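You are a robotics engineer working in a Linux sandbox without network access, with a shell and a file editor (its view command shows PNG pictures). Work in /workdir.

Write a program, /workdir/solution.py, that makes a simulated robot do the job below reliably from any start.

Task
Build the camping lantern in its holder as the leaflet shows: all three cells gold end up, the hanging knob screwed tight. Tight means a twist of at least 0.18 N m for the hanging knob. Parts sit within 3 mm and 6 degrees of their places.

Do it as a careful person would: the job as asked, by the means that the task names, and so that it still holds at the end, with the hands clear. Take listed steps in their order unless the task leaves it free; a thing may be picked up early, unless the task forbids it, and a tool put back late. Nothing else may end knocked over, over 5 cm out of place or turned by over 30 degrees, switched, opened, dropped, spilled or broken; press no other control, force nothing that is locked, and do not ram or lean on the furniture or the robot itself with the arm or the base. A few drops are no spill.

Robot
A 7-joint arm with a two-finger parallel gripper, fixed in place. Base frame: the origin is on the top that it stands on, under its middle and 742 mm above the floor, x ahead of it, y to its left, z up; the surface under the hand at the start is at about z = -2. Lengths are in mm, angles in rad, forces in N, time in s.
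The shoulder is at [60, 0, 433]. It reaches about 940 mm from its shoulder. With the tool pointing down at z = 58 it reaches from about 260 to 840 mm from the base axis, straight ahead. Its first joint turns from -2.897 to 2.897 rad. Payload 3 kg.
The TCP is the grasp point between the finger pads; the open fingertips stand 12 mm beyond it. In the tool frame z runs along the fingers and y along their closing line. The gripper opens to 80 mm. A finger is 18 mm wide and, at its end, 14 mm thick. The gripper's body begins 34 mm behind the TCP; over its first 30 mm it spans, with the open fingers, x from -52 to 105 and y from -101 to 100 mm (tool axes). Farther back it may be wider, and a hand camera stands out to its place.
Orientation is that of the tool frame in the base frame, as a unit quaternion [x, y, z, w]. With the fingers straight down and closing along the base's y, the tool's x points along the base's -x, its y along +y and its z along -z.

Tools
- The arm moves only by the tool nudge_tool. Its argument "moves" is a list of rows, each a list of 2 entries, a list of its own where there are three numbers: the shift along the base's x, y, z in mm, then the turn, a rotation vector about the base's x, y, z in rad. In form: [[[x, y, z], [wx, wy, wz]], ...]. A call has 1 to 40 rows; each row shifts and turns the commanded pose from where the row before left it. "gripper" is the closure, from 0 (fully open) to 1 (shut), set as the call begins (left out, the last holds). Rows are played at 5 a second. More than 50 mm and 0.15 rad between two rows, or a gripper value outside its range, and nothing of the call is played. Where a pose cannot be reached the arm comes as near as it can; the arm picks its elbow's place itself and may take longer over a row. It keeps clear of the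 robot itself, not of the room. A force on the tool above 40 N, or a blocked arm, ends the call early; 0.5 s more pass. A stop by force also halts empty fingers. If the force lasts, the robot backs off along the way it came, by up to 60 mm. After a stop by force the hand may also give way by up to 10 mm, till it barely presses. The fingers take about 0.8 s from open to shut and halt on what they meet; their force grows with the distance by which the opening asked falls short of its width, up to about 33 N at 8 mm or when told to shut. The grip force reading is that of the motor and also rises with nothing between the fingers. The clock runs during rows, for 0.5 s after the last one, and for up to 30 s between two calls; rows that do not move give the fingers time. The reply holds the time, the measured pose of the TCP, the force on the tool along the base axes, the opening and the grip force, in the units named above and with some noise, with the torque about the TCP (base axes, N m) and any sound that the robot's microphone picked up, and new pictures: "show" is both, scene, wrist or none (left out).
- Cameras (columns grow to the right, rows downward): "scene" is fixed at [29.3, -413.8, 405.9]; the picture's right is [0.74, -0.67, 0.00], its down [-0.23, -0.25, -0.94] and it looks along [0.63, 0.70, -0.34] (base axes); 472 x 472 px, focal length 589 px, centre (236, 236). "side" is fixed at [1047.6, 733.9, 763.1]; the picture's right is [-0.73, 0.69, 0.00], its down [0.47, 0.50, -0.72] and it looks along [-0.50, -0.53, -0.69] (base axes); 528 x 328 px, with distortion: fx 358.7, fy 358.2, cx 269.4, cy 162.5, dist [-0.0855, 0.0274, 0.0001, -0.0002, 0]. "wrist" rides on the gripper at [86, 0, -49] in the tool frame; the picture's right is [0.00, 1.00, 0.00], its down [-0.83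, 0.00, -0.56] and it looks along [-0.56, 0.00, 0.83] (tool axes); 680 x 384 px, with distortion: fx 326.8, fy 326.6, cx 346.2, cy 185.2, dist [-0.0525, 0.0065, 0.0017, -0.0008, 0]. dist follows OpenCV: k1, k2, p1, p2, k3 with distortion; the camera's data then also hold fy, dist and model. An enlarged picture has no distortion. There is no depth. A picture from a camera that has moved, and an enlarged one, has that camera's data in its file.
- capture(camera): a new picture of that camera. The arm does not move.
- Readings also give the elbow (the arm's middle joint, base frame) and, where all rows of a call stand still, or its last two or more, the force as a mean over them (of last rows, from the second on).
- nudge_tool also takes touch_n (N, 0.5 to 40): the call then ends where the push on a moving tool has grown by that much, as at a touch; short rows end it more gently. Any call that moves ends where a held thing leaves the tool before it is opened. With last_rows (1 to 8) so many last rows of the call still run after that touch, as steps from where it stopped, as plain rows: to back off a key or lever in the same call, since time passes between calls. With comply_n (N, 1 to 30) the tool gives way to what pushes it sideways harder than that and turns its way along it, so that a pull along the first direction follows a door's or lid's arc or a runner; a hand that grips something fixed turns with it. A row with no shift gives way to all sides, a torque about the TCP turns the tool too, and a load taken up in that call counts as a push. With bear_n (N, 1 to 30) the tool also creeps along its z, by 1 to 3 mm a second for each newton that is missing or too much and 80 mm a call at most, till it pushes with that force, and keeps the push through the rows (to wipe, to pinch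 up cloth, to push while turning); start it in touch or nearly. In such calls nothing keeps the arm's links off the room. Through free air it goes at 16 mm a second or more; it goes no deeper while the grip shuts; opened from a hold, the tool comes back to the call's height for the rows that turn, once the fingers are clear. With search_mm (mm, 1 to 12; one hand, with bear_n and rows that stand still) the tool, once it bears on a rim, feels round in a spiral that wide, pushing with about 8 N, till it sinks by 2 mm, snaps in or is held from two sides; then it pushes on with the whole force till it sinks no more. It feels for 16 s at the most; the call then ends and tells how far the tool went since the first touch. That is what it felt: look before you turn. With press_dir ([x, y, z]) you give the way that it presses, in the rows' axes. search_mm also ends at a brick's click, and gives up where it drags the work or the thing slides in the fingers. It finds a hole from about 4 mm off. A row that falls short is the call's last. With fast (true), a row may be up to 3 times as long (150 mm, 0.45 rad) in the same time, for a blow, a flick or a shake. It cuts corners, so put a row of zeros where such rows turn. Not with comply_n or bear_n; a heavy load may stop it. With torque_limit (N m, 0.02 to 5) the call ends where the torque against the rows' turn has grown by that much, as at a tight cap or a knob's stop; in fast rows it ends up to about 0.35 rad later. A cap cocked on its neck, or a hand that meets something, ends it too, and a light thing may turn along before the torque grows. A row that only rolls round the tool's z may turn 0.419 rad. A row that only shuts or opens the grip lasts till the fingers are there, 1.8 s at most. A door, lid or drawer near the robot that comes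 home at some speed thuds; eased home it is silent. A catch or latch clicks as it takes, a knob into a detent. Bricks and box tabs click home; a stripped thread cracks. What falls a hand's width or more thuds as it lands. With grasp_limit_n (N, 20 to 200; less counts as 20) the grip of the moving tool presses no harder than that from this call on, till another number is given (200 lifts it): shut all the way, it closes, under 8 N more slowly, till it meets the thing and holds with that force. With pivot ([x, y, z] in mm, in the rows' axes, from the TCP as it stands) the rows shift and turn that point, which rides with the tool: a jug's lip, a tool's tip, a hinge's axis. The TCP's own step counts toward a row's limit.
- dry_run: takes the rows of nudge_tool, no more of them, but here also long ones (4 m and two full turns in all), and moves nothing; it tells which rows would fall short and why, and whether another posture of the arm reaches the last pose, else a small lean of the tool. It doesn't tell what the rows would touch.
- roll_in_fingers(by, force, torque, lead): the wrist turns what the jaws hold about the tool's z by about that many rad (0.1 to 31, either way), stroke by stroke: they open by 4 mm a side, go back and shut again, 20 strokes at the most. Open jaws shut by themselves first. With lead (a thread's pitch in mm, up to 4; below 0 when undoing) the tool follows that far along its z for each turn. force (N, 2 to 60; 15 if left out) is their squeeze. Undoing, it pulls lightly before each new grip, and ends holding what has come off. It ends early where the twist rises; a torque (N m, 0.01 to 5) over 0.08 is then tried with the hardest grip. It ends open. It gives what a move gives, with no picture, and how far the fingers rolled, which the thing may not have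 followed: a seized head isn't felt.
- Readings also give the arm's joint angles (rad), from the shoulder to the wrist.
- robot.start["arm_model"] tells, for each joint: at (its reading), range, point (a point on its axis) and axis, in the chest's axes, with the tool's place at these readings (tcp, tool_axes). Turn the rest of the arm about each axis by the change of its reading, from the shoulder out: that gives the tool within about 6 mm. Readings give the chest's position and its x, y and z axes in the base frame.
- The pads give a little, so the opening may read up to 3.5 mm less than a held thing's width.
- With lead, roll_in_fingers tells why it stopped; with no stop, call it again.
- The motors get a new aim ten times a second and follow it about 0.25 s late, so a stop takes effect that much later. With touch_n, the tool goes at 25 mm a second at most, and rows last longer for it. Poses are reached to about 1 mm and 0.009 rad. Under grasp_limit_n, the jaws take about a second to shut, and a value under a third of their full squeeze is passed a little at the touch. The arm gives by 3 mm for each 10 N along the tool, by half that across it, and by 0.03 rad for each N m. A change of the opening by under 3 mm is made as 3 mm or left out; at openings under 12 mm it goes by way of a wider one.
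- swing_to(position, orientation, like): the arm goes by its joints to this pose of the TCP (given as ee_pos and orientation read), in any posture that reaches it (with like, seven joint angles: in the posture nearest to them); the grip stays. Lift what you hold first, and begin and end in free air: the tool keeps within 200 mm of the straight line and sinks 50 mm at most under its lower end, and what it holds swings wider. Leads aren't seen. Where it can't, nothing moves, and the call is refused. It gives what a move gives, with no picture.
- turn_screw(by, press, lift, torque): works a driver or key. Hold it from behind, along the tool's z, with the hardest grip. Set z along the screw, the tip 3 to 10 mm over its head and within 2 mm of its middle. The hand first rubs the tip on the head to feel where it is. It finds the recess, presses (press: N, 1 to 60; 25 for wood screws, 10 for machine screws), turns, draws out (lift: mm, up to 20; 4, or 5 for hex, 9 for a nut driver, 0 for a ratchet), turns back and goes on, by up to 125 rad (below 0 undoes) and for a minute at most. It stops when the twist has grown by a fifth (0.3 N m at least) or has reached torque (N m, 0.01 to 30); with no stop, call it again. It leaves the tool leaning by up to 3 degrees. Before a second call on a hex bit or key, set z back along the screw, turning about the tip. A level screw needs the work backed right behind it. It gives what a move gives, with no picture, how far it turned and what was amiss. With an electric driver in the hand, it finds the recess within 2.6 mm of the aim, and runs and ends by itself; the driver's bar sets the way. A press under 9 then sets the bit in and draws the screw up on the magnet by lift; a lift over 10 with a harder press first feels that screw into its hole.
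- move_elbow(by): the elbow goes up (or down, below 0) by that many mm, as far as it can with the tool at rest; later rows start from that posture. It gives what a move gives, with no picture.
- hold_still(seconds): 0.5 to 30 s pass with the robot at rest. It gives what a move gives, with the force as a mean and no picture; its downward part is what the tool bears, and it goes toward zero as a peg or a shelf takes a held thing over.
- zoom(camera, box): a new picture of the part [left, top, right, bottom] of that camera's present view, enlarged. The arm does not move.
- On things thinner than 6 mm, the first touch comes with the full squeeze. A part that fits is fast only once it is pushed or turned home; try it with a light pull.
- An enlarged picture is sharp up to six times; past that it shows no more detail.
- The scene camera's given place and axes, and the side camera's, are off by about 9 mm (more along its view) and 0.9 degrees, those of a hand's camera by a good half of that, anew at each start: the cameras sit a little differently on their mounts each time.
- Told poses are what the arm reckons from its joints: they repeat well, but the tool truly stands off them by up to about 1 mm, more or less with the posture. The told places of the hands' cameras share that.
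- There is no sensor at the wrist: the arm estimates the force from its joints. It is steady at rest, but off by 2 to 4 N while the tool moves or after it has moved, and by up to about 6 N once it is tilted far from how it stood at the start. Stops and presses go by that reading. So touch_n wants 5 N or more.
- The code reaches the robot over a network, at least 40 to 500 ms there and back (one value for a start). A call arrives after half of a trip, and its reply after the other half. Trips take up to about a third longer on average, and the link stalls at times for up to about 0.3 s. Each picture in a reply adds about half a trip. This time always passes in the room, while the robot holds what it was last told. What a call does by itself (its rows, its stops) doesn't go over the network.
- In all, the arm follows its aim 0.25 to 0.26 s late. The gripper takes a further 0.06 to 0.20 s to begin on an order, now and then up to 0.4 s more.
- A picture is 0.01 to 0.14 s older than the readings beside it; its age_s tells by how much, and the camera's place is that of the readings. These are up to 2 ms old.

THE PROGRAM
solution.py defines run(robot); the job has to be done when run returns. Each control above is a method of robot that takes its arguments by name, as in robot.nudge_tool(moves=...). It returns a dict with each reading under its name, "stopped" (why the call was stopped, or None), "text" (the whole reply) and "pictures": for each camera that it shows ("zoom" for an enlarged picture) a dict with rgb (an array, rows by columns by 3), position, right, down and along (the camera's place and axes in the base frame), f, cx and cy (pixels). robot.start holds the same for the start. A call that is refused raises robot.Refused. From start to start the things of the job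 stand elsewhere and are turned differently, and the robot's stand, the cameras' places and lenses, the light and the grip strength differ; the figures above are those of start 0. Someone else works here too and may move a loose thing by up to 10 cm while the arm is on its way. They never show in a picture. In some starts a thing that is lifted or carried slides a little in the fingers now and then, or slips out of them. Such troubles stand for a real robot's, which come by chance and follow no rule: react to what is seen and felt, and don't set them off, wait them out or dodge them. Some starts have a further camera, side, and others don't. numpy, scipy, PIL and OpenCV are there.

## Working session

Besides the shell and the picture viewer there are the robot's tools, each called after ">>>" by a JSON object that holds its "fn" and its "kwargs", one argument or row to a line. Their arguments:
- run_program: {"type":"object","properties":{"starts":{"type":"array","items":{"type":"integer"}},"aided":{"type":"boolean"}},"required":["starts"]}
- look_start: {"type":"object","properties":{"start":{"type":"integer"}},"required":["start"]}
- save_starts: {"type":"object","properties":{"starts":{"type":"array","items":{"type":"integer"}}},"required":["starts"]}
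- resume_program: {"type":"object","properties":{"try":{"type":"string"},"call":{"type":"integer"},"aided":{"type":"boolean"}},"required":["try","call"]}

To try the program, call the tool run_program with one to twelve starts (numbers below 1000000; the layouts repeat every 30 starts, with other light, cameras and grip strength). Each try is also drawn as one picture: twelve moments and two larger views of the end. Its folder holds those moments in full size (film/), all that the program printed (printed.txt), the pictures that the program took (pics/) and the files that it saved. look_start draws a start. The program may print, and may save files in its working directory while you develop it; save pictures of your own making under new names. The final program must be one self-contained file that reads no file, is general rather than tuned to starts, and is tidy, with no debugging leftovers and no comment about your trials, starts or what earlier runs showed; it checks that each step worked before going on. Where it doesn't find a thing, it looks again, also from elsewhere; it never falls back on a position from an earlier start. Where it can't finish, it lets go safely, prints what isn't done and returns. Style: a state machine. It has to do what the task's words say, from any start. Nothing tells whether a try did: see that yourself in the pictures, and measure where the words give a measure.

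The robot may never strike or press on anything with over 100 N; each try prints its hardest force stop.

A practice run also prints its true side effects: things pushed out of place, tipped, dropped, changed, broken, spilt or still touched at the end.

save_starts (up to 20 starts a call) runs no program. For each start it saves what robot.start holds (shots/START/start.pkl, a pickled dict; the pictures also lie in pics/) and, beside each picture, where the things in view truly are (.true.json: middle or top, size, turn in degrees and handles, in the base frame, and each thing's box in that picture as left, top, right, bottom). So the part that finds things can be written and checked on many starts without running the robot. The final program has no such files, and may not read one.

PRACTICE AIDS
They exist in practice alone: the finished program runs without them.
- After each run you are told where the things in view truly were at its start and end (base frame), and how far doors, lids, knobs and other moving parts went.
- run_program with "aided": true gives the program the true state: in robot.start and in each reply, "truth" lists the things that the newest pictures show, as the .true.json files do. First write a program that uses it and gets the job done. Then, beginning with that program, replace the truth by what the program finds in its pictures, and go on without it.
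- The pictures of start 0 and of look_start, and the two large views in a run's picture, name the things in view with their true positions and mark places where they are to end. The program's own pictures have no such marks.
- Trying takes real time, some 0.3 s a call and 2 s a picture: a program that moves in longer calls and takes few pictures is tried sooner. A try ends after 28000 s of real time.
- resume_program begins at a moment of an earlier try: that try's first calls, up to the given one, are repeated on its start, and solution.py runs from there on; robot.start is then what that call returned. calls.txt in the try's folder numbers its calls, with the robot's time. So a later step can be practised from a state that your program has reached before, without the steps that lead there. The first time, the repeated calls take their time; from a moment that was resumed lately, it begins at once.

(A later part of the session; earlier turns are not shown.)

```bash
cd /workdir; cat src/a_geometry.py src/b_kinematics.py src/c_parts.py
```

```text
"""Builds the camping lantern: three cells, lamp deck, diffuser, globe, hood and hanging knob.

Lengths are in mm, angles in rad, forces in N. The states of the job are in class Job.
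"""
from copy import copy
from dataclasses import dataclass, field, replace

import cv2
import numpy as np
from scipy import ndimage
from scipy.spatial.transform import Rotation

UP = np.array([0.0, 0.0, 1.0])
AZIMUTHS = np.arange(24) * np.pi / 12


# ---------------------------------------------------------------- geometry

def unit(v):
    v = np.asarray(v, float)
    return v / np.maximum(np.linalg.norm(v, axis=-1, keepdims=True), 1e-12)


def turn(vector):
    return Rotation.from_rotvec(vector).as_matrix()


def turn_between(start, end):
    return Rotation.from_matrix(end @ start.T).as_rotvec()


def heading(angle):
    """The level unit vector(s) at that bearing."""
    return np.stack([np.cos(angle), np.sin(angle), np.zeros_like(angle)], axis=-1)


def bearing(v):
    return float(np.arctan2(v[1], v[0]))


def wrap(angle):
    return (angle + np.pi) % (2 * np.pi) - np.pi


def level_distance(a, b):
    return np.linalg.norm((np.asarray(a) - np.asarray(b))[..., :2], axis=-1)


def angle_between(a, b):
    return float(np.arccos(np.clip(unit(a) @ unit(b), -1, 1)))


def aligning(a, b):
    """The least turn that takes direction a to direction b."""
    return turn(unit(np.cross(a, b)) * angle_between(a, b))


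@dataclass
class Pose:
    p: np.ndarray
    R: np.ndarray = field(default_factory=lambda: np.eye(3))

    def __post_init__(self):
        self.p = np.array(self.p, float)

    def __call__(self, points):
        return np.asarray(points, float) @ self.R.T + self.p

    def __matmul__(self, other):
        return Pose(self(other.p), self.R @ other.R)

    def inverse(self):
        return Pose(-self.R.T @ self.p, self.R.T)

    def shifted(self, by):
        return Pose(self.p + by, self.R)

    def spun(self, angle):
        return Pose(self.p, self.R @ turn(angle * UP))

    @property
    def axis(self):
        return self.R[:, 2]


def small_pose(x):
    """A pose from three shifts and a rotation vector."""
    return Pose(x[:3], turn(x[3:6]))


# ---------------------------------------------------------------- kinematics

LEAST_REACH = 285.0     # from the shoulder to the wrist, with the elbow well short of its end


def tool_rotation(azimuth, lean):
    """Fingers down, leaning toward `azimuth`; the camera is behind, low for a positive lean."""
    return turn(UP * azimuth) @ turn([0, np.pi - lean, 0])


class Kinematics:
    """Forward and inverse kinematics from the arm's own model, for many postures at once."""

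    def __init__(self, start):
        model = start["arm_model"]
        chest = Pose(start["chest position"], np.array(start["chest axes"]).T)
        self.zero = np.array(model["at"])
        margin = np.array([0.05, 0.05, 0.05, 0.09, 0.08, 0.05, 0.15])
        self.low, self.high = np.array(model["range"]).T + [margin, -margin]
        self.high[0] = 2.05                         # beyond it, the elbow meets the robot's mast
        self.low[2], self.high[2] = -1.6, 1.6       # the elbow stays up
        self.points = chest(model["point"])
        self.axes = unit(np.array(model["axis"]) @ chest.R.T)
        self.tool = chest @ Pose(model["tcp"], np.array(model["tool_axes"]).T)
        self.shoulder = self.points[0]

    def forward(self, q):
        """The tool's place and axes, and each joint's place and axis, for each row of q."""
        q = np.atleast_2d(q)
        R, shift = np.tile(np.eye(3), (len(q), 1, 1)), np.zeros((len(q), 3))
        points, axes = [], []
        for point, axis, angle in zip(self.points, self.axes, (q - self.zero).T):
            points.append(R @ point + shift)
            axes.append(R @ axis)
            R = R @ turn(angle[:, None] * axis)
            shift = points[-1] - R @ point
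        return R @ self.tool.p + shift, R @ self.tool.R, np.stack(points, 1), np.stack(axes, 1)

    def solve(self, poses, near, easing=0, facing_counts=True):
        """Postures for the poses, from `near` on, and their strain (infinite where there is none).

        For `easing` steps the elbow gives way toward less strain.
        """
        p, R = np.array([pose.p for pose in poses]), np.array([pose.R for pose in poses])
        q = np.clip(np.atleast_2d(near), self.low, self.high)
        for step in range(easing + 20):
            at, facing, points, axes = self.forward(q)
            twist = Rotation.from_matrix(R @ facing.transpose(0, 2, 1)).as_rotvec()
            error = np.hstack([(p - at) / 300, facing_counts * twist])
            Jt = np.concatenate([np.cross(axes, at[:, None] - points) / 300, facing_counts * axes], axis=2)
            ease = np.clip(-0.15 * self.strain(q)[1], -0.1, 0.1) * (step < easing)
            change = np.zeros_like(q)
            for _ in range(2):      # the second time without the joints that have come to an end
                Jt = Jt * ~((q <= self.low) & (change < 0) | (q >= self.high) & (change > 0))[..., None]
                J = Jt.transpose(0, 2, 1)
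                rest = error[..., None] - J @ ease[..., None]
                change = ease + (Jt @ np.linalg.solve(J @ Jt + 1e-3 * np.eye(6), rest))[..., 0]
            change /= np.maximum(1, np.abs(change).max(axis=1, keepdims=True) / 0.3)
            q = np.clip(q + change, self.low, self.high)
        return q, np.where(np.linalg.norm(error, axis=1) < 0.002, self.strain(q)[0], np.inf)

    def raised(self, posture, points, floor):
        """A posture near the given one that has these points of the tool no lower than the floor."""
        pose = self.pose(posture)
        lift = floor - pose(points)[:, 2].min()
        if lift < 10:
            return posture
        wrist = self.forward(posture)[2][0, 5] - self.shoulder + lift * UP
        cramped = np.sqrt(max(LEAST_REACH ** 2 - wrist[2] ** 2, 0)) - np.hypot(*wrist[:2])
        pose = pose.shifted(lift * UP + max(cramped, 0) * heading(bearing(wrist)))
        q, strain = self.solve([pose], posture)
        if strain[0] == np.inf or np.abs(q - posture).max() > 0.9:
            q, _ = self.solve([pose], posture, facing_counts=False)
        return q[0]

    def pose(self, posture):
        p, R, _, _ = self.forward(posture)
        return Pose(p[0], R[0])

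    def postures(self, poses, count=24):
        """That many tries at a posture for each pose, pose by pose, and their strain."""
        seeds = np.random.default_rng(0).uniform(self.low, self.high, (count, 7))
        seeds[:, [1, 3, 5]] = 0.7, 1.9, 0.8
        return self.solve([pose for pose in poses for _ in seeds], np.tile(seeds, (len(poses), 1)), easing=50)

    def strain(self, q):
        """How awkward postures are, and the slope of that: a swung elbow, joints near their ends."""
        weight = np.array([0, 0, 1.0, 0, 0.15, 0, 0])
        low = self.low + [0.4, 0.4, 0.4, 0.8, 0.35, 0.6, 0.4]
        high = self.high - [0.2, 0.3, 0.4, 0.25, 0.35, 0.4, 0.4]
        beyond = q - np.clip(q, low, high)
        return (weight * q ** 2 + 5 * beyond ** 2).sum(axis=1), 2 * (weight * q + 5 * beyond)


# ---------------------------------------------------------------- the parts

# Colour keys: weights of red, green and blue that fall by about 1 across an edge, going outward.
GREEN = np.array([-1, 1, 0]) / 25
NAVY = np.array([-1, -0.6, 0.6]) / 55
GOLD = np.array([1, 0, -1]) / 70
IVORY = np.array([1.15, 0.15, -0.85]) / 16
GLASS = np.array([-1, 0.2, 0.95]) / 7
DARK = -np.ones(3) / 150
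SHADE = -np.ones(3) / 60

FULL_GAP = 80.0
PAD_MIDDLE, PAD_HALF = 3.0, 9.0     # a pad's middle beyond the TCP, and half its side
BASE_HEIGHT, BASE_RADIUS = 54.0, 40.0
WELL_RADIUS, WELL_OFFSET = 13.55, 21.0
ROD_HEIGHT, ROD_RADIUS = 175.0, 3.0
HOLDER = [(70, 70, 13), (57, 57, 24)]       # half widths and height of its board and of its fences


@dataclass
class Rim:
    """A circular edge: where a wall's upper `end` (+1) or lower end (-1) is outlined, or a hole (0)."""
    radius: float
    z: float
    key: np.ndarray
    end: int = 0
    count: int = 72
    centre: tuple = (0.0, 0.0, 0.0)
    lobes: int = 0
    swell: float = 0.0
    chamfer: float = 0.0

    def trace(self, eye):
        angle = np.arange(self.count) * 2 * np.pi / self.count
        out = heading(angle)
        radius = self.radius + self.swell * np.cos(self.lobes * angle)
        slope = -self.swell * self.lobes * np.sin(self.lobes * angle) / self.radius
        points = self.centre + radius[:, None] * out + self.z * UP
        along = unit(np.cross(UP, out) + slope[:, None] * out)
        facing, over = ((eye - points) * out).sum(axis=1), eye[2] - self.z
        inner = (facing + self.end * over) * facing > 0
        points -= self.chamfer * np.where(inner[:, None], out, self.end * UP)
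        keep = self.shows(facing, over)
        return points[keep], along[keep], out[keep] + self.end * UP

    def shows(self, facing, over):
        return self.end * facing * over <= 0


class Band(Rim):
    """A line round a wall, where the wall faces the eye."""

    def shows(self, facing, over):
        return facing >= 0


@dataclass
class Wall:
    """The two silhouette lines of a cylinder."""
    radius: float
    low: float
    high: float
    key: np.ndarray
    count: int = 16

    def trace(self, eye):
        distance = np.hypot(eye[0], eye[1])
        if distance < self.radius + 0.12 * abs(eye[2]):
            return (np.zeros((0, 3)),) * 3
        out = heading(bearing(eye) + np.repeat([1, -1], self.count) * np.arccos(self.radius / distance))
        z = np.tile(np.linspace(self.low, self.high, self.count), 2)
        return self.radius * out + z[:, None] * UP, np.tile(UP, (len(z), 1)), out


@dataclass(eq=False)
class Shape:
    """A thing as upright cylinders (radius, low, high) and the edges that show in a picture."""
    name: str
    solids: list
    edges: list
    folds: int          # how often its outline repeats round its axis; 0 for a round thing

    @property
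    def radius(self):
        return max(solid[0] for solid in self.solids)

    @property
    def height(self):
        return max(solid[2] for solid in self.solids)

    def hulls(self, margin):
        """For each of the cylinders, points that enclose it."""
        return [np.vstack([(radius + margin) * heading(AZIMUTHS) + z * UP for z in (low - margin, high + margin)])
                for radius, low, high in self.solids]

    def outline(self, eye):
        """Points, tangents, outward directions, keys and edge numbers, as seen from `eye`."""
        traces = [edge.trace(eye) for edge in self.edges]
        points, along, out = (np.vstack(column) for column in zip(*traces))
        number = np.repeat(np.arange(len(traces)), [len(trace[0]) for trace in traces])
        keys = np.array([edge.key for edge in self.edges])[number]
        seen = ~hidden(points, eye, self.solids)
        if self is KNOB:    # black before black makes no edge
            seen &= ~hidden(points, 2 * points - eye, self.solids)
        return points[seen], along[seen], out[seen], keys[seen], number[seen]


@dataclass(eq=False)
class Kind(Shape):
    """A kind of loose part; its origin is the middle of its underside."""
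    face: tuple         # a circle on it (radius, height), a colour key and the least level of that
    width: float        # between the pads
    grip: float         # how far down the fingers come, as a height on the part
    lean: float         # of the hand, when it fits the part
    entry: float        # height of the underside over the table when it meets its guide
    seat: float         # the same, when it is home
    falls: tuple = (np.pi / 2,)     # the tilts at which it comes to lie
    leans: tuple = (-0.8, 1.35)     # the least and the most that the hand may lean to fit it
    short: float = 1.8  # how far over its seat the hand may leave it
    ahead: float = 0.0  # how far its axis lies ahead of the pads' middle

    def held(self, lean):
        """The part's pose in the tool frame, when the hand takes it upright with that lean."""
        R = tool_rotation(0, lean)
        middle = self.grip + PAD_HALF * (np.cos(lean) + abs(np.sin(lean)))
        return Pose([-self.ahead * np.sign(lean), 0, middle] - PAD_MIDDLE * R[:, 2], R).inverse()

    def lying(self, place, azimuth, tilt):
        """Its pose with its middle over the place, tipped toward the azimuth."""
        R = turn(azimuth * UP) @ turn([0, tilt, 0])
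        lowest = (np.vstack(self.hulls(0)) @ R[2]).min()
        return Pose(place - self.height / 2 * R[:, 2] * [1, 1, 0] - lowest * UP, R)


def hidden(points, eye, solids, slack=0.9):
    """Which of the points have one of the upright cylinders between them and the eye."""
    ray = eye - points
    rise = np.where(np.abs(ray[:, 2]) < 1e-6, 1e-6, ray[:, 2])
    nearest = -(points * ray)[:, :2].sum(axis=1) / np.maximum((ray[:, :2] ** 2).sum(axis=1), 1e-9)
    blocked = np.zeros(len(points), bool)
    for radius, low, high in solids:
        ends = np.sort((np.array([[low + slack], [high - slack]]) - points[:, 2]) / rise, axis=0)
        first, last = np.clip(ends, 0, 1)
        closest = points + np.clip(nearest, first, last)[:, None] * ray
        blocked |= (last > first) & (np.hypot(closest[:, 0], closest[:, 1]) < radius - slack)
    return blocked


WELLS = WELL_OFFSET * heading(AZIMUTHS[2::8])

BASE = Shape("lantern base", [(BASE_RADIUS, 0, BASE_HEIGHT), (ROD_RADIUS + 1.5, 0, ROD_HEIGHT)],
             [Rim(BASE_RADIUS, BASE_HEIGHT, GREEN, 1, 120), Band(BASE_RADIUS, BASE_HEIGHT, -SHADE, -1, 60)]
             + [Rim(WELL_RADIUS, BASE_HEIGHT, SHADE, 0, 48, well) for well in WELLS], folds=3)

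CELL = Kind("cell", [(13, 0, 48.6)],
            [Rim(13, 0, NAVY, -1, chamfer=1.1), Wall(13, 3, 33, NAVY), Band(13, 35.2, GOLD, -1, 90),
             Wall(12.9, 38, 45, GOLD, 6), Rim(12.87, 48.6, GOLD, 1, 100, chamfer=1.4)],
            folds=0, face=(8, 48, GOLD, 0.6),
            width=25.5, grip=31.5, lean=0.7, entry=BASE_HEIGHT, seat=20, leans=(0.55, 0.9), short=9, ahead=3.5)
DECK = Kind("lamp deck", [(40, 0, 21), (34, 0, 26), (10.4, 0, 90.1)],
            [Rim(39.9, 0.3, GREEN, -1, 120), Rim(40, 20.9, GREEN, 1, 120),
             Rim(10.5, 87.6, -SHADE, 1, 40), Rim(3.7, 90.1, DARK, 0, 24)],
            folds=0, face=(22, 22, -GREEN, -0.5),
            width=20.5, grip=77.5, lean=0, entry=ROD_HEIGHT, seat=BASE_HEIGHT, falls=(np.pi / 2, 1.98))
DIFFUSER = Kind("diffuser tube", [(15, 0, 66.8)],
                [Rim(14.85, 0.5, IVORY, -1), Wall(15, 4, 62, IVORY, 24), Rim(14.9, 66.4, IVORY, 1),
                 Rim(11.15, 65.7, SHADE, 0, 48)],
                folds=0, face=(13, 66.8, -DARK, 1.3),
                width=29.5, grip=56, lean=0, entry=144, seat=76)
GLOBE = Kind("globe", [(29, 0, 70)],
             [Rim(29, 0.3, GLASS, -1, 100), Wall(28.9, 4, 66, GLASS, 24), Rim(28.7, 69.7, GLASS, 1, 100)],
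             folds=0, face=(15, 35, -DARK, 1.3),
             width=58, grip=56, lean=0, entry=82, seat=76)
HOOD = Kind("hood", [(42, 0, 3), (27, 0, 6), (17.3, 0, 20.1)],
            [Rim(41.8, 0.1, GREEN, -1, 120), Rim(41.9, 3, GREEN, 1, 120), Rim(3.7, 20.1, SHADE, 0, 32)],
            folds=0, face=(24, 5, GREEN, 0.6),
            width=34.4, grip=9, lean=0, entry=ROD_HEIGHT, seat=146, falls=())
KNOB = Kind("hanging knob", [(9, 0, 5), (14.7, 5, 16), (9, 16, 34)],
            [Rim(8.9, 0.1, SHADE, -1, 48), Wall(8.9, 1.5, 4, SHADE, 4),
             Rim(15.3, 5.4, SHADE, -1, 100, lobes=10, swell=0.6), Wall(15.75, 7, 13, SHADE, 6),
             Rim(15.35, 14.9, DARK, 1, 100, lobes=10, swell=0.6)],
            folds=10, face=(12, 16, -GREEN, -0.6),
            width=30.5, grip=4, lean=0, entry=ROD_HEIGHT, seat=166, falls=(0.7, np.pi / 2, 1.9),
            leans=(-0.25, 0.25), short=7.5)

ORDER = [CELL, CELL, CELL, DECK, DIFFUSER, GLOBE, HOOD, KNOB]
```

```bash
cd /workdir; cat src/f_room.py
```

```text
# ---------------------------------------------------------------- what the hand must keep clear of

LIFT = 110.0        # how far a part goes straight up from the table: enough to pass over the others
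FOREARM_RADIUS = 75.0
BACK_OFF = 60.0     # how far a leaning hand draws back from the rod before it turns
OTHER_LEANS = [0, 0.2, -0.2, 0.45, -0.45, -0.7]
REGRIP_COST, CLEARING_COST = 4.0, 6.0


def box_points(low, high, pitch):
    """Points all over the surface of a box."""
    steps = [np.linspace(a, b, int(np.ceil(abs(b - a) / pitch)) + 1) for a, b in zip(low, high)]
    points = np.stack(np.meshgrid(*steps), axis=-1).reshape(-1, 3)
    return points[(np.isclose(points, low) | np.isclose(points, high)).any(axis=1)]


def finger_pieces(gap, pitch, margin=0.0):
    """The pad, the slanted shank and the root of each finger, as points in the tool frame."""
    pad = box_points([-9 - margin, -margin, -6 - margin], [9 + margin, 14 + margin, 12 + margin], pitch)
    shank = box_points([-10 - margin, 7 - margin, -24], [10 + margin, 15 + margin, -6], pitch)
    shank[:, 1] -= 0.62 * (shank[:, 2] + 6)
    root = box_points([-11 - margin, 17 - margin, -36], [11 + margin, 27 + margin, -24], pitch)
    return [(piece + [0, gap / 2, 0]) * [1, side, 1] for piece in (pad, shank, root) for side in (1, -1)]


HAND = np.vstack([
    box_points([-21, -102, -60], [21, 102, -34], 9),
    box_points([-31, -104, -125], [31, 104, -60], 16),
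    box_points([-45, -100, -170], [45, 100, -125], 30),
    box_points([-42, -42, -285], [42, 42, -100], 30),
    box_points([-52, -19, -86], [-25, 19, -45], 6),
    Pose([97, 0, -68], turn([0, -0.6, 0]))(box_points([-14, -17, -14], [14, 17, 14], 7)),
    Pose([58, 0, -91], turn([0, -0.4, 0]))(box_points([-33, -6, -6], [33, 6, 6], 9)),
    np.linspace([35, 0, -20], [80, 0, -45], 8),
])


def outside(*excess):
    """The signed distance from a body, given by how much points exceed it in each direction."""
    excess = np.stack(excess)
    return np.linalg.norm(np.maximum(excess, 0), axis=0) + np.minimum(excess.max(axis=0), 0)


@dataclass
class Drum:
    pose: Pose
    radius: float
    low: float
    high: float

    def distance(self, points):
        x, y, z = np.moveaxis(self.pose.inverse()(points), -1, 0)
        return outside(np.hypot(x, y) - self.radius, np.maximum(z - self.high, self.low - z))


@dataclass
class Block:
    pose: Pose
    half: tuple

    def distance(self, points):
        return outside(*np.moveaxis(np.abs(self.pose.inverse()(points)) - self.half, -1, 0))

    def corners(self):
        return self.pose(box_points(np.negative(self.half), self.half, 999))


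ROBOT_PLATE = Block(Pose([-33, 46, 84]), (180, 171, 16))


def robot_bodies(shoulder):
    """The robot's own plate, column and mast."""
    return [ROBOT_PLATE, Drum(Pose(shoulder), 70, -500, 110), Drum(Pose([-166, 169, 0]), 35, -100, 2000)]


def leaflet_bodies(leaflet):
    """The leaning leaflet, with a margin, and the wall behind it."""
    return [Block(leaflet @ Pose([0, 15, 108], turn([-0.494, 0, 0])), (222, 58, 160)),
            Block(leaflet @ Pose([0, 220, 0]), (420, 100, 1500))]


def distance_to(bodies, points):
    return np.min([body.distance(points) for body in bodies], axis=0)


def forearm_points(kinematics, postures):
    """The middles of balls that enclose the elbow and the forearm, which bulges to one side near the wrist."""
    _, _, joints, axes = kinematics.forward(postures)
    back, aside = np.array([[290, 230, 170, 110, 55, 0, 170, 110, 55, 0], [0, 0, 0, 0, 0, 0, 45, 60, 65, 70]])[..., None]
    elbow = joints[:, 3, None] + np.array([[-55], [55]]) * axes[:, 3, None]
    return np.hstack([elbow, joints[:, 5, None] - back * axes[:, 4, None] + aside * axes[:, 5, None]])


def opening(width):
    return min(width + 22, FULL_GAP)


def holding(held, place, azimuth):
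    """The tool's pose that stands a held part upright at the place, with the fingers toward the azimuth."""
    R = aligning(tool_rotation(0, 0) @ held.axis, UP) @ tool_rotation(0, 0)
    R = turn(azimuth * UP) @ R
    return Pose(place - R @ held.p, R)


def way_out(grip):
    """The direction in which the hand leaves a grip: up, and away from the robot's plate if that is near."""
    local = ROBOT_PLATE.pose.inverse()(grip.p)
    away = (local - np.clip(local, np.negative(ROBOT_PLATE.half), ROBOT_PLATE.half)) * [1, 1, 0]
    away, across = unit(away) * (np.linalg.norm(away) < 120), grip.R[:, 1] * [1, 1, 0]
    return UP + 0.6 * away - 0.3 * (away @ across) * across


@dataclass(eq=False)
class Part:
    kind: Shape
    pose: Pose

    @property
    def middle(self):
        return self.pose(self.kind.height / 2 * UP)

    @property
    def tilt(self):
        return angle_between(self.pose.axis, UP)

    @property
    def fallen(self):
        return self.tilt > 0.4

    def settle(self, pose):
        """Takes on the pose, but without its turn about the axis, and upright unless it has fallen."""
        self.pose = pose
        R = turn(bearing(pose.axis) * UP) @ turn([0, self.tilt, 0])
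        self.pose = Pose(pose.p, R) if self.fallen else Pose(pose.p)

    def grips(self):
        """Sets of the tool's poses, each with its dislike and its width; only the first suits the fitting."""
        kind = self.kind

        def at_top(leans):
            poses = [self.pose.spun(spin) @ kind.held(lean).inverse() for lean in leans for spin in AZIMUTHS]
            return poses, 2 * np.repeat(np.abs(leans) - abs(leans[0]), len(AZIMUTHS)), kind.width

        def across(heights, azimuths, width):
            leans = np.array([0, 0.35, -0.35, -0.7])
            pads = self.pose(np.outer(heights, UP)) + 3 * UP
            turns = [tool_rotation(bearing(self.pose.axis) + azimuth, lean) for lean in leans for azimuth in azimuths]
            poses = [Pose(pad - PAD_MIDDLE * R[:, 2], R) for R in turns for pad in pads]
            return poses, REGRIP_COST + 2 * np.repeat(np.abs(leans), len(poses) // len(leans)), width

        if not self.fallen:
            return [at_top([kind.lean]), at_top(OTHER_LEANS)]
        if self.tilt > 2.8:
            return Part(kind, Pose(self.pose(kind.height * UP))).grips()
        handle = kind.height * np.array([0.2, 0.5, 0.8]) if len(kind.solids) == 1 else [kind.grip + 4]
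        return [at_top(self.tilt - np.array([0.87, 0.72])), at_top(np.array([0.7, 0.5, 0.25]) - self.tilt),
                across(handle, AZIMUTHS[::12], kind.width)
                ] + [across([kind.height / 2], AZIMUTHS[6::12], kind.height)] * (len(kind.solids) == 1)

    def bodies(self, margin=0.0):
        return [Drum(self.pose, radius + margin, low - margin, high + margin)
                for radius, low, high in self.kind.solids]

    def hulls(self, margin=1.5):
        return [self.pose(hull) for hull in self.kind.hulls(margin)]


@dataclass
class Reach:
    """A pose of the tool, how awkward it is, and the loose parts in its way.

    The hand comes to it from the pose `via`, which it takes on in that `posture`.
    """
    cost: float = np.inf
    pose: Pose = None
    via: Pose = None
    posture: np.ndarray = None
    blockers: list = field(default_factory=list)
    width: float = 0.0      # of what it grips

    @property
    def effort(self):
        return self.cost + CLEARING_COST * len(self.blockers)

    @property
    def free(self):
        return self.cost < np.inf and not self.blockers


class Bench:
    """What stands where, and how the hand can get at it."""

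    def __init__(self, arm):
        self.arm = arm
        self.base = self.leaflet = None
        self.loose, self.fitted = [], []

    @property
    def table(self):
        return 0.0 if self.base is None else self.base.p[2]

    def outward(self, place):
        return bearing(place - self.arm.kinematics.shoulder)

    def missing(self, kind):
        return ORDER.count(kind) > sum(part.kind is kind for part in self.loose + self.fitted)

    def fixtures(self):
        return robot_bodies(self.arm.kinematics.shoulder) + (leaflet_bodies(self.leaflet) if self.leaflet else [])

    def lantern(self, rod=ROD_HEIGHT):
        if self.base is None:
            return []
        return ([Block(self.base, half) for half in HOLDER] + [b for part in self.fitted for b in part.bodies()]
                + [Drum(self.base, BASE_RADIUS + 2, 0, BASE_HEIGHT - 12), Drum(self.base, ROD_RADIUS, 0, rod)])

    def obstacles(self):
        return self.fixtures() + self.lantern() + [body for part in self.loose for body in part.bodies()]

    def hulls(self, before=None, eye=None):
        """What the known things fill; or only those that may hide a part from the eye."""
        things, hulls = self.loose + self.fitted + [Part(BASE, self.base)], [ROBOT_PLATE.corners()]
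        if before is None:
            hulls += [Block(self.base, np.add(HOLDER[0], 2)).corners()]
            hulls += [self.leaflet(LEAFLET_CORNERS)] if self.leaflet else []
        else:
            near = level_distance(before.pose.p, eye) - 10
            things = [thing for thing in things if level_distance(thing.pose.p, eye) < near]
            hulls *= bool(ROBOT_PLATE.distance(np.linspace(before.pose.p, eye, 100)).min() < before.kind.radius)
        return hulls + [hull for thing in things for hull in thing.hulls()]

    def is_vacant(self, part):
        """Whether there is room for such a part at its place."""
        return distance_to(self.obstacles(), np.array([*part.middle[:2], self.table + 6])) > 0.6 * part.kind.radius

    def best(self, poses, gap, bodies, vias=None, dislike=0.0, ignored=None):
        """The least awkward of the poses: the least strain, the most room, the least dislike."""
        kinematics, top = self.arm.kinematics, [Drum(Pose(np.zeros(3)), 5000, -500, self.table)]
        others = [part for part in self.loose if part is not ignored]
        hand = np.vstack([HAND] + finger_pieces(gap, 6))
        vias = vias or poses
        hands = np.array([pose(hand) for pose in poses])
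        if level_distance(poses[0].p, vias[0].p) > 1:
            hands = np.hstack(np.linspace(hands, [via(hand) for via in vias], 4))
        room = distance_to(bodies, hands).min(axis=1)
        free = np.flatnonzero((room > 3) & (hands[..., 2].min(axis=1) > self.table + 2.5))
        if not len(free):
            return Reach()
        postures, cost = kinematics.postures([poses[k] for k in free])
        index = np.repeat(free, len(cost) // len(free))
        above, strain = kinematics.solve([vias[k] for k in index], postures, easing=10)
        below, _ = kinematics.solve([poses[k] for k in index], above)
        forearms = np.hstack([forearm_points(kinematics, q) for q in (postures, above, below)])
        room, blocked = room[index], np.zeros((len(index), len(others)), bool)
        for k, part in enumerate(others):
            beside = np.minimum(distance_to(part.bodies(3), hands).min(axis=1)[index],
                                distance_to(part.bodies(), forearms).min(axis=1) - FOREARM_RADIUS)
            blocked[:, k] = beside < 3
            room = np.where(blocked[:, k], room, np.minimum(room, beside))
        links = distance_to(bodies + top, forearms).min(axis=1) - FOREARM_RADIUS
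        askew = np.abs([pose.R[2, 1] for pose in poses])
        cost += (dislike + 6 * askew)[index] + 6 * np.exp(-room / 8)
        cost += np.where(links > 0, 4 * np.exp(-np.abs(links) / 15), np.inf)
        cost += 0.3 * strain + 0.3 * ((above - postures) ** 2).sum(axis=1)
        cost += 0.02 * ((above - self.arm.joints) ** 2).sum(axis=1)
        cost += sum(3 * np.exp(-10 * ((above - failed) ** 2).sum(axis=1)) for failed in self.arm.failed)
        k = (cost + CLEARING_COST * blocked.sum(axis=1)).argmin()
        blockers = [others[i] for i in np.flatnonzero(blocked[k])]
        return Reach(cost[k], poses[index[k]], vias[index[k]], above[k], blockers)

    def route(self, goal, load):
        """Postures that lead to the goal posture, no higher than it takes to pass all things with room to spare."""
        kinematics, start = self.arm.kinematics, self.arm.joints
        points = np.vstack([HAND[::3], *finger_pieces(self.arm.gap, 10), *load])
        bodies, routes = self.obstacles() + [Drum(Pose(np.zeros(3)), 5000, -500, self.table + 55)], []
        for floor in np.arange(LIFT if self.leaflet else 280, 300, 42):
            first, last = (kinematics.raised(posture, points, self.table + floor) for posture in (start, goal))
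            stations = np.linspace(first, last, int(np.abs(last - first).max() / 1.2) + 2)
            stations = [kinematics.raised(posture, points, self.table + floor) for posture in stations] + [goal]
            postures = np.vstack([np.linspace(a, b, 12) for a, b in zip([start] + stations, stations)])
            places, turns, _, _ = kinematics.forward(postures)
            hands = points @ turns.transpose(0, 2, 1) + places[:, None]
            room = np.minimum(distance_to(bodies, hands).min(axis=1),
                              distance_to(bodies, forearm_points(kinematics, postures)).min(axis=1) - FOREARM_RADIUS)
            risk = 20 * np.linalg.norm(np.diff(hands, axis=0), axis=2).mean(axis=1) @ np.exp(-room[1:] / 9)
            routes.append((floor + risk, stations))
            if risk < 42:
                break
        note('  route', [int(r[0]) for r in routes], room.min())
        return min(routes, key=lambda route: route[0])[1]

    def go(self, reach, load=()):
        """Takes the hand, with a load given as points in the tool frame, to where the reach begins."""
        self.arm.withdraw()
        self.arm.travel(self.route(reach.posture, load), reach.via)

    def plan_grip(self, part):
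        """A grip that suits the part's fitting, unless another is much less effort."""
        plan = Reach()
        for k, (poses, dislike, width) in enumerate(part.grips()):
            dislike = dislike + REGRIP_COST * (k > 0)
            if plan.effort > dislike.min():
                vias = [pose.shifted(LIFT * way_out(pose)) for pose in poses]
                other = self.best(poses, opening(width), self.fixtures() + self.lantern(), vias, dislike, part)
                plan = min(plan, replace(other, width=width), key=lambda reach: reach.effort)
        return plan

    def plan_fit(self, kind, held, seat, neighbours=()):
        """A cell goes in with the fingers toward the rod; all else has the rod between the fingers."""
        azimuths, bodies = AZIMUTHS, self.lantern(rod=ROD_HEIGHT - 8)
        rise, back = ROD_HEIGHT + 25 - kind.seat, 0
        if kind is CELL:
            rise, back = kind.entry + 14 - kind.seat, BACK_OFF
            azimuths = bearing(self.base.p - seat) + np.linspace(-0.8, 0.8, 17)
            bodies = self.lantern() + [b for place in neighbours for b in Part(CELL, Pose(place)).bodies()]
        poses = [holding(held, seat, azimuth) for azimuth in azimuths]
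        vias = [pose.shifted(rise * UP) @ Pose(-back * UP) for pose in poses]
        return self.best(poses, kind.width + 8, bodies + self.fixtures(), vias)

    def next_seat(self, kind):
        """Of the free seats, the one that would be the hardest to get at once the others are taken."""
        seats = self.free_seats(kind)
        return max(seats, key=lambda seat: sum(
            min(self.plan_fit(kind, kind.held(kind.lean), seat, others).cost, 20)
            for others in ([], [other for other in seats if other is not seat])))

    def free_seats(self, kind):
        seats = [place + kind.seat * UP for place in (self.base(WELLS) if kind is CELL else [self.base.p])]
        return [seat for seat in seats
                if all(level_distance(seat, part.pose.p) > 10 for part in self.fitted if part.kind is kind)]

    def free_places(self, kind):
        """Roomy places near the holder and well within reach, the best first."""
        places = np.vstack([self.base.p + radius * heading(AZIMUTHS) for radius in (170, 200)])
        reach = level_distance(places, self.arm.kinematics.shoulder)
        room = distance_to(self.obstacles(), places + UP) - kind.radius
        merit = np.minimum(room, 80) - np.abs(reach - 520) / 6
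        return [places[k] for k in np.argsort(-merit) if room[k] > 20]

    def plan_rest(self, kind, held):
        """A free place for a held part: upright if the grip allows, else lying; and easy to take again."""
        places = self.free_places(kind)[:8]
        rests = [Pose(place) for place in places]
        rests += [kind.lying(place, bearing(place - self.base.p) + aside, tilt)
                  for aside in (0, np.pi / 2, -np.pi / 2) for tilt in kind.falls for place in places]
        for rest in rests:
            poses = [rest.spun(spin) @ held.inverse() for spin in AZIMUTHS]
            vias = [pose.shifted(LIFT * UP) for pose in poses]
            reach = self.best(poses, opening(self.arm.gap), self.obstacles(), vias)
            if reach.free and self.plan_grip(Part(kind, rest)).effort < REGRIP_COST:
                return reach
        return Reach()
```

```bash
cd /workdir; cat src/g_arm.py src/h_scout.py
```

```text
# ---------------------------------------------------------------- the arm

class Trouble(Exception):
    """A step did not go as planned."""


def line(start, goal, step, swing=0.13):
    """Evenly spaced poses from just after `start` to `goal`."""
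    shift, twist = goal.p - start.p, turn_between(start.R, goal.R)
    count = int(np.ceil(max(np.linalg.norm(shift) / step, np.linalg.norm(twist) / swing, 1)))
    return [Pose(start.p + shift * k / count, turn(twist * k / count) @ start.R) for k in range(1, count + 1)]


def apart(a, b):
    """How far two poses differ; a rad counts as about 100 mm."""
    return np.linalg.norm(a.p - b.p) + 70 * np.linalg.norm(a.R - b.R)


def slid(a, b):
    """The same for a round part, whose turn about its axis does not count."""
    return np.linalg.norm(a.p - b.p) + 50 * angle_between(a.axis, b.axis)


def azimuth_and_lean(R):
    azimuth = np.arctan2(-R[..., 0, 1], R[..., 1, 1])
    return azimuth, np.arctan2((R[..., 2] * heading(azimuth)).sum(axis=-1), -R[..., 2, 2])


class Arm:
    """The robot's controls in absolute poses, and the hand's camera."""

    def __init__(self, robot):
        self.robot = robot
        self.kinematics = Kinematics(robot.start)
        self.read(robot.start)
        self.aim = self.pose
        self.lens = View(robot.start["pictures"]["wrist"])
        self.told_camera = self.pose.inverse() @ self.lens.told
        self.mount = Pose(np.zeros(3))
        self.trail = []         # the poses that it has passed since it last travelled
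        self.failed = []        # postures from which it did not get to its goal

    def read(self, reply):
        self.pose = Pose(reply["ee_pos"], Rotation.from_quat(reply["orientation"]).as_matrix())
        self.joints = np.array(reply["joint angles"])
        self.gap, self.stopped = reply["finger_gap"], reply["stopped"]
        self.leant = "leant on" in reply["text"]

    def follow(self, poses, **options):
        """Plays the poses as rows; False if something stopped the arm before the last."""
        for first in range(0, len(poses), 40):
            path = [self.aim] + poses[first:first + 40]
            rows = [[(b.p - a.p).tolist(), turn_between(a.R, b.R).tolist()] for a, b in zip(path, path[1:])]
            self.read(self.robot.nudge_tool(moves=rows, **options))
            self.aim = path[-1]
            if self.stopped:
                passed = [pose for a, b in zip(path, path[1:]) for pose in [a] + line(a, b, 0.3, 0.01)]
                self.aim = min(passed, key=self.miss)
            if "bear_n" in options or self.miss(self.aim) > 12:
                self.aim = self.pose
            if self.stopped or self.leant or self.miss(path[-1]) > 12:
                return False
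        return True

    def miss(self, pose):
        return apart(self.pose, pose)

    def move(self, goal, step=20.0):
        """Goes straight to the goal through free air."""
        self.trail.append(self.aim)
        if not self.follow(line(self.aim, goal, step)):
            raise Trouble(f"a move ended early ({self.stopped or 'out of reach'})")

    def feel(self, goal, force=6.0, step=3.0):
        """Goes slowly toward the goal; True if it got there without a touch."""
        self.trail.append(self.aim)
        return self.follow(line(self.aim, goal, step), touch_n=force)

    def withdraw(self):
        """Goes back up the way it came down, as far as it can."""
        poses = [self.aim]
        while self.trail:
            pose = self.trail.pop()
            if pose.p[2] > poses[-1].p[2] + 1:
                poses += line(poses[-1], pose, 20)
        if not self.follow(poses[1:]) and self.stopped:
            raise Trouble(f"the way up ended early ({self.stopped})")

    def set_gap(self, gap):
        self.follow([self.aim] * 2, gripper=float(np.clip(1 - gap / FULL_GAP, 0, 1)))

    def roll(self, **options):
        self.read(self.robot.roll_in_fingers(**options))
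        self.aim = self.pose

    def travel(self, route, goal):
        """Goes by the joints through the postures of the route, the last of which is at the goal."""
        kinematics = self.kinematics
        if self.joints[3] > kinematics.high[3] + 0.04:     # folded so far, the arm refuses to swing
            self.follow([self.aim.shifted(20 * heading(bearing(self.aim.p - kinematics.shoulder)))])
        self.failed.append(route[-1])
        for posture, following in zip(route, route[1:]):
            if min(np.abs(posture - other).max() for other in (self.joints, following)) > 0.03:
                self.swing(posture, kinematics.pose(posture))
        self.swing(route[-1], goal)
        self.failed.pop()

    def swing(self, posture, pose, halvings=3):
        """Goes by the joints to that posture and pose; in shorter swings if the robot refuses a long one."""
        try:
            self.read(self.robot.swing_to(position=pose.p.tolist(), like=posture.tolist(),
                                          orientation=Rotation.from_matrix(pose.R).as_quat().tolist()))
        except self.robot.Refused:
            if not halvings:
                raise
            halfway = (self.joints + posture) / 2
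            self.swing(halfway, self.kinematics.pose(halfway), halvings - 1)
            self.swing(posture, pose, halvings - 1)
        self.aim = pose if self.miss(pose) < 6 and not self.stopped else self.pose
        if self.aim is not pose:
            raise Trouble(f"a swing ended early ({self.stopped})")

    def looking(self, target, azimuth, slant, distance):
        """The tool's pose that aims the camera at the target, slanting toward that azimuth."""
        along = self.told_camera.axis
        R = tool_rotation(azimuth, slant - angle_between(along, UP))
        return Pose(target - R @ self.told_camera(distance * UP), R)

    def picture(self, points=None):
        """The hand camera's view, enlarged to the given points, with the fingers marked unseen."""
        size = np.array(self.lens.rgb.shape[1::-1])
        low, high = np.zeros(2), size
        if points is not None:
            pixels = self.lens.pixels((self.pose @ self.told_camera @ self.mount).inverse()(points))
            low = np.clip(pixels.min(axis=0), 0, size - 40)
            high = np.clip(pixels.max(axis=0), low + 40, size)
        reply = self.robot.zoom(camera="wrist", box=[int(v) for v in (*low, *high)])
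        view = View(reply["pictures"]["zoom"], self.mount)
        self.pose = view.told @ self.told_camera.inverse()
        return view.behind([self.pose(piece) for piece in finger_pieces(self.gap, 100, margin=1.0)])


# ---------------------------------------------------------------- looking for things

# Views of the base that tell the camera's mount: azimuth, slant, distance, and how far aside it aims.
CALIBRATION_VIEWS = [(-np.pi / 2, 0.3, 300, 110), (0, 0.65, 380, 0), (0, 0.2, 270, 0),
                     (np.pi / 2, 0.3, 300, -110), (np.pi, 0.55, 360, 0)]
# Where a survey looks, outward and to the left of the holder: near it, and farther off.
NEAR_AIMS = [(0, 0), (270, 0), (-250, 0), (120, 200), (-140, 200), (-140, -200), (120, -200), (400, 0)]
FAR_AIMS = [(0, 130), (0, -130), (-30, 400), (-330, 420), (-30, -400), (-330, -420)]


class Scout:
    """Finds things with the cameras and keeps the bench up to date."""

    def __init__(self, arm, bench):
        self.arm, self.bench = arm, bench

    def look_at(self, target, distance, azimuths=AZIMUTHS[::3], slants=(0, 0.2, 0.4, 0.6)):
        """Aims the hand's camera at the target, if it can; the first slant is the best."""
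        arm, bench = self.arm, self.bench
        poses = [arm.looking(target, azimuth, slant, distance) for slant in slants for azimuth in azimuths]
        dislike = 4 * np.repeat(np.subtract(slants, slants[0]), len(azimuths)) ** 2
        reach = bench.best(poses, FULL_GAP, bench.obstacles(), dislike=dislike)
        if reach.free:
            bench.go(reach)
        return reach.free

    def fit_base(self, place):
        """The base's rough pose and the view that shows it, if it stands near the place."""
        if self.look_at(place, 430):
            place = spot_base(self.arm.picture())
            if place is not None:
                view = self.arm.picture(place + BASE_HEIGHT * UP + 80 * heading(AZIMUTHS))
                base, fit = best_fit(view, BASE, [Pose(place)], [16, 16, 20, 0, 0, 0])
                show(view, BASE, base, fit, Pose(place))
                if fit.match > 0.6:
                    return base, view
        return None

    def calibrate(self, base, view):
        """Measures the base and the camera's mount from views all round."""
        arm, views, bases = self.arm, [view], [base]
        top, outward = base.p + BASE_HEIGHT * UP, self.bench.outward(base.p)
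        for azimuth, slant, distance, aside in CALIBRATION_VIEWS:
            target = top + aside * heading(outward + azimuth + np.pi / 2)
            if self.look_at(target, distance, outward + azimuth + np.array([0, -0.2, 0.2]), [slant]):
                view = arm.picture(top + 62 * heading(AZIMUTHS))
                seen, fit = fit_pose(view, BASE, base, [16, 16, 16, 0, 0, 0.13])
                note('  calview', fit.match)
                if fit.match > 0.5:
                    views, bases = views + [view], bases + [seen]
        mount, base, fit = calibrate(views, bases)
        note('CAL', fit.x[:3], fit.x[3:6] * 1000, base.p, fit.match)
        if len(views) < 4 or fit.match < 0.7:
            raise Trouble("the views of the base do not agree")
        arm.mount, views[0].pose = mount, views[0].told @ mount
        self.bench.base = square_with_holder(views[0], base)

    def close_up(self, part, margin=12):
        view = self.arm.picture(np.vstack(part.hulls(margin)))
        return view.behind(self.bench.hulls(part, view.pose.p))

    def confirm(self, part, view=None, new=False):
        """Whether the part is about where it is thought to be; if so, its pose is made exact."""
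        zoomed = view is None
        view = self.close_up(part) if view is None else view.behind(self.bench.hulls(part, view.pose.p))
        pose, fit = best_fit(view, part.kind, [part.pose], [5, 5, 1, 0, 0, 0.14 * part.fallen])
        if zoomed: show(view, part.kind, pose, fit, part.pose)
        if fit.match < 0.6 or fit.seen < 0.5 or (new and not part.fallen and face_level(view, part.kind, pose) < 0):
            return False
        part.settle(pose.shifted((part.pose.p - pose.p) * UP))
        return True

    def scan(self, view, spot):
        """Checks the loose parts in the present view, and looks in it for the missing ones."""
        bench = self.bench
        for part in list(bench.loose):
            outline = view.project(np.vstack(part.hulls()))
            visible = view.behind(bench.hulls(part, view.pose.p)).shows(outline).mean() > 0.9
            if visible and not self.confirm(part, view) and not self.confirm(part):
                note('GONE', part.kind.name, part.pose.p)
                bench.loose.remove(part)
        for spotter in spot:
            for kind in filter(bench.missing, dict.fromkeys(ORDER)):
                parts = [Part(kind, pose) for pose in spotter(view.behind(bench.hulls()), kind, bench.table)]
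                for part in list(filter(bench.is_vacant, parts))[:8]:
                    if bench.missing(kind) and self.confirm(part, view, True) and self.confirm(part, None, True):
                        note('FOUND', kind.name, part.pose.p, part.tilt)
                        bench.loose.append(part)

    def around(self, aims):
        base = self.bench.base.p
        return [Pose(base, turn(self.bench.outward(base) * UP))([*aim, 0]) for aim in aims]

    def survey_views(self, places):
        """Wide views of these places on the table, each taken when it is asked for."""
        azimuths = self.bench.outward(self.bench.base.p) + AZIMUTHS[::12]
        for place in places:
            if self.look_at(place, 490, azimuths, (0, 0.15, -0.15, 0.3, -0.3, 0.5, -0.5)):
                yield self.arm.picture()

    def held_pose(self, kind, held):
        """A held part's pose in the tool frame, as the camera sees it now; None if it does not show."""
        view = self.arm.picture(np.vstack(Part(kind, self.arm.pose @ held).hulls(14)))
        tool = self.arm.pose
        pose, fit = best_fit(view, kind, [tool @ held], [1.5, 1.5, 1, 0, 0, 0], tool)
        note('  hold steady %.2f' % fit.match)
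        for slide, swings in ((6, [0]), (10, [0, -0.25, 0.25, -0.5, 0.5])):
            if fit.match < (0.92 if slide == 6 else 0.7):
                starts = [tool @ Pose(np.zeros(3), turn([0, swing, 0])) @ held for swing in swings]
                other, other_fit = best_fit(view, kind, starts, [slide, 2, slide, 0.03, 0.14, 0], tool)
                note('  hold slid %.2f' % other_fit.match)
                if other_fit.match > max(fit.match + 0.08, 0.75):
                    pose, fit = other, other_fit
        show(view, kind, pose, fit, tool @ held)
        return tool.inverse() @ pose if fit.match > 0.5 and fit.seen > 0.3 else None

    def height_over(self, kind, seat):
        """How far over its seat a part that was let go sits; None if it does not show there."""
        for again in (False, True):
            if again:
                self.look_at(seat + kind.height * UP, 240, slants=(0.6, 0.5, 0.4))
            view = self.close_up(Part(kind, Pose(seat)))
            pose, fit = best_fit(view, kind, [Pose(seat + 3 * UP)], [1, 1, 8, 0, 0, 0])
            show(view, kind, pose, fit, Pose(seat))
            if fit.match > 0.4 and fit.seen > 0.4:
                return pose.p[2] - seat[2]
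        return None
```

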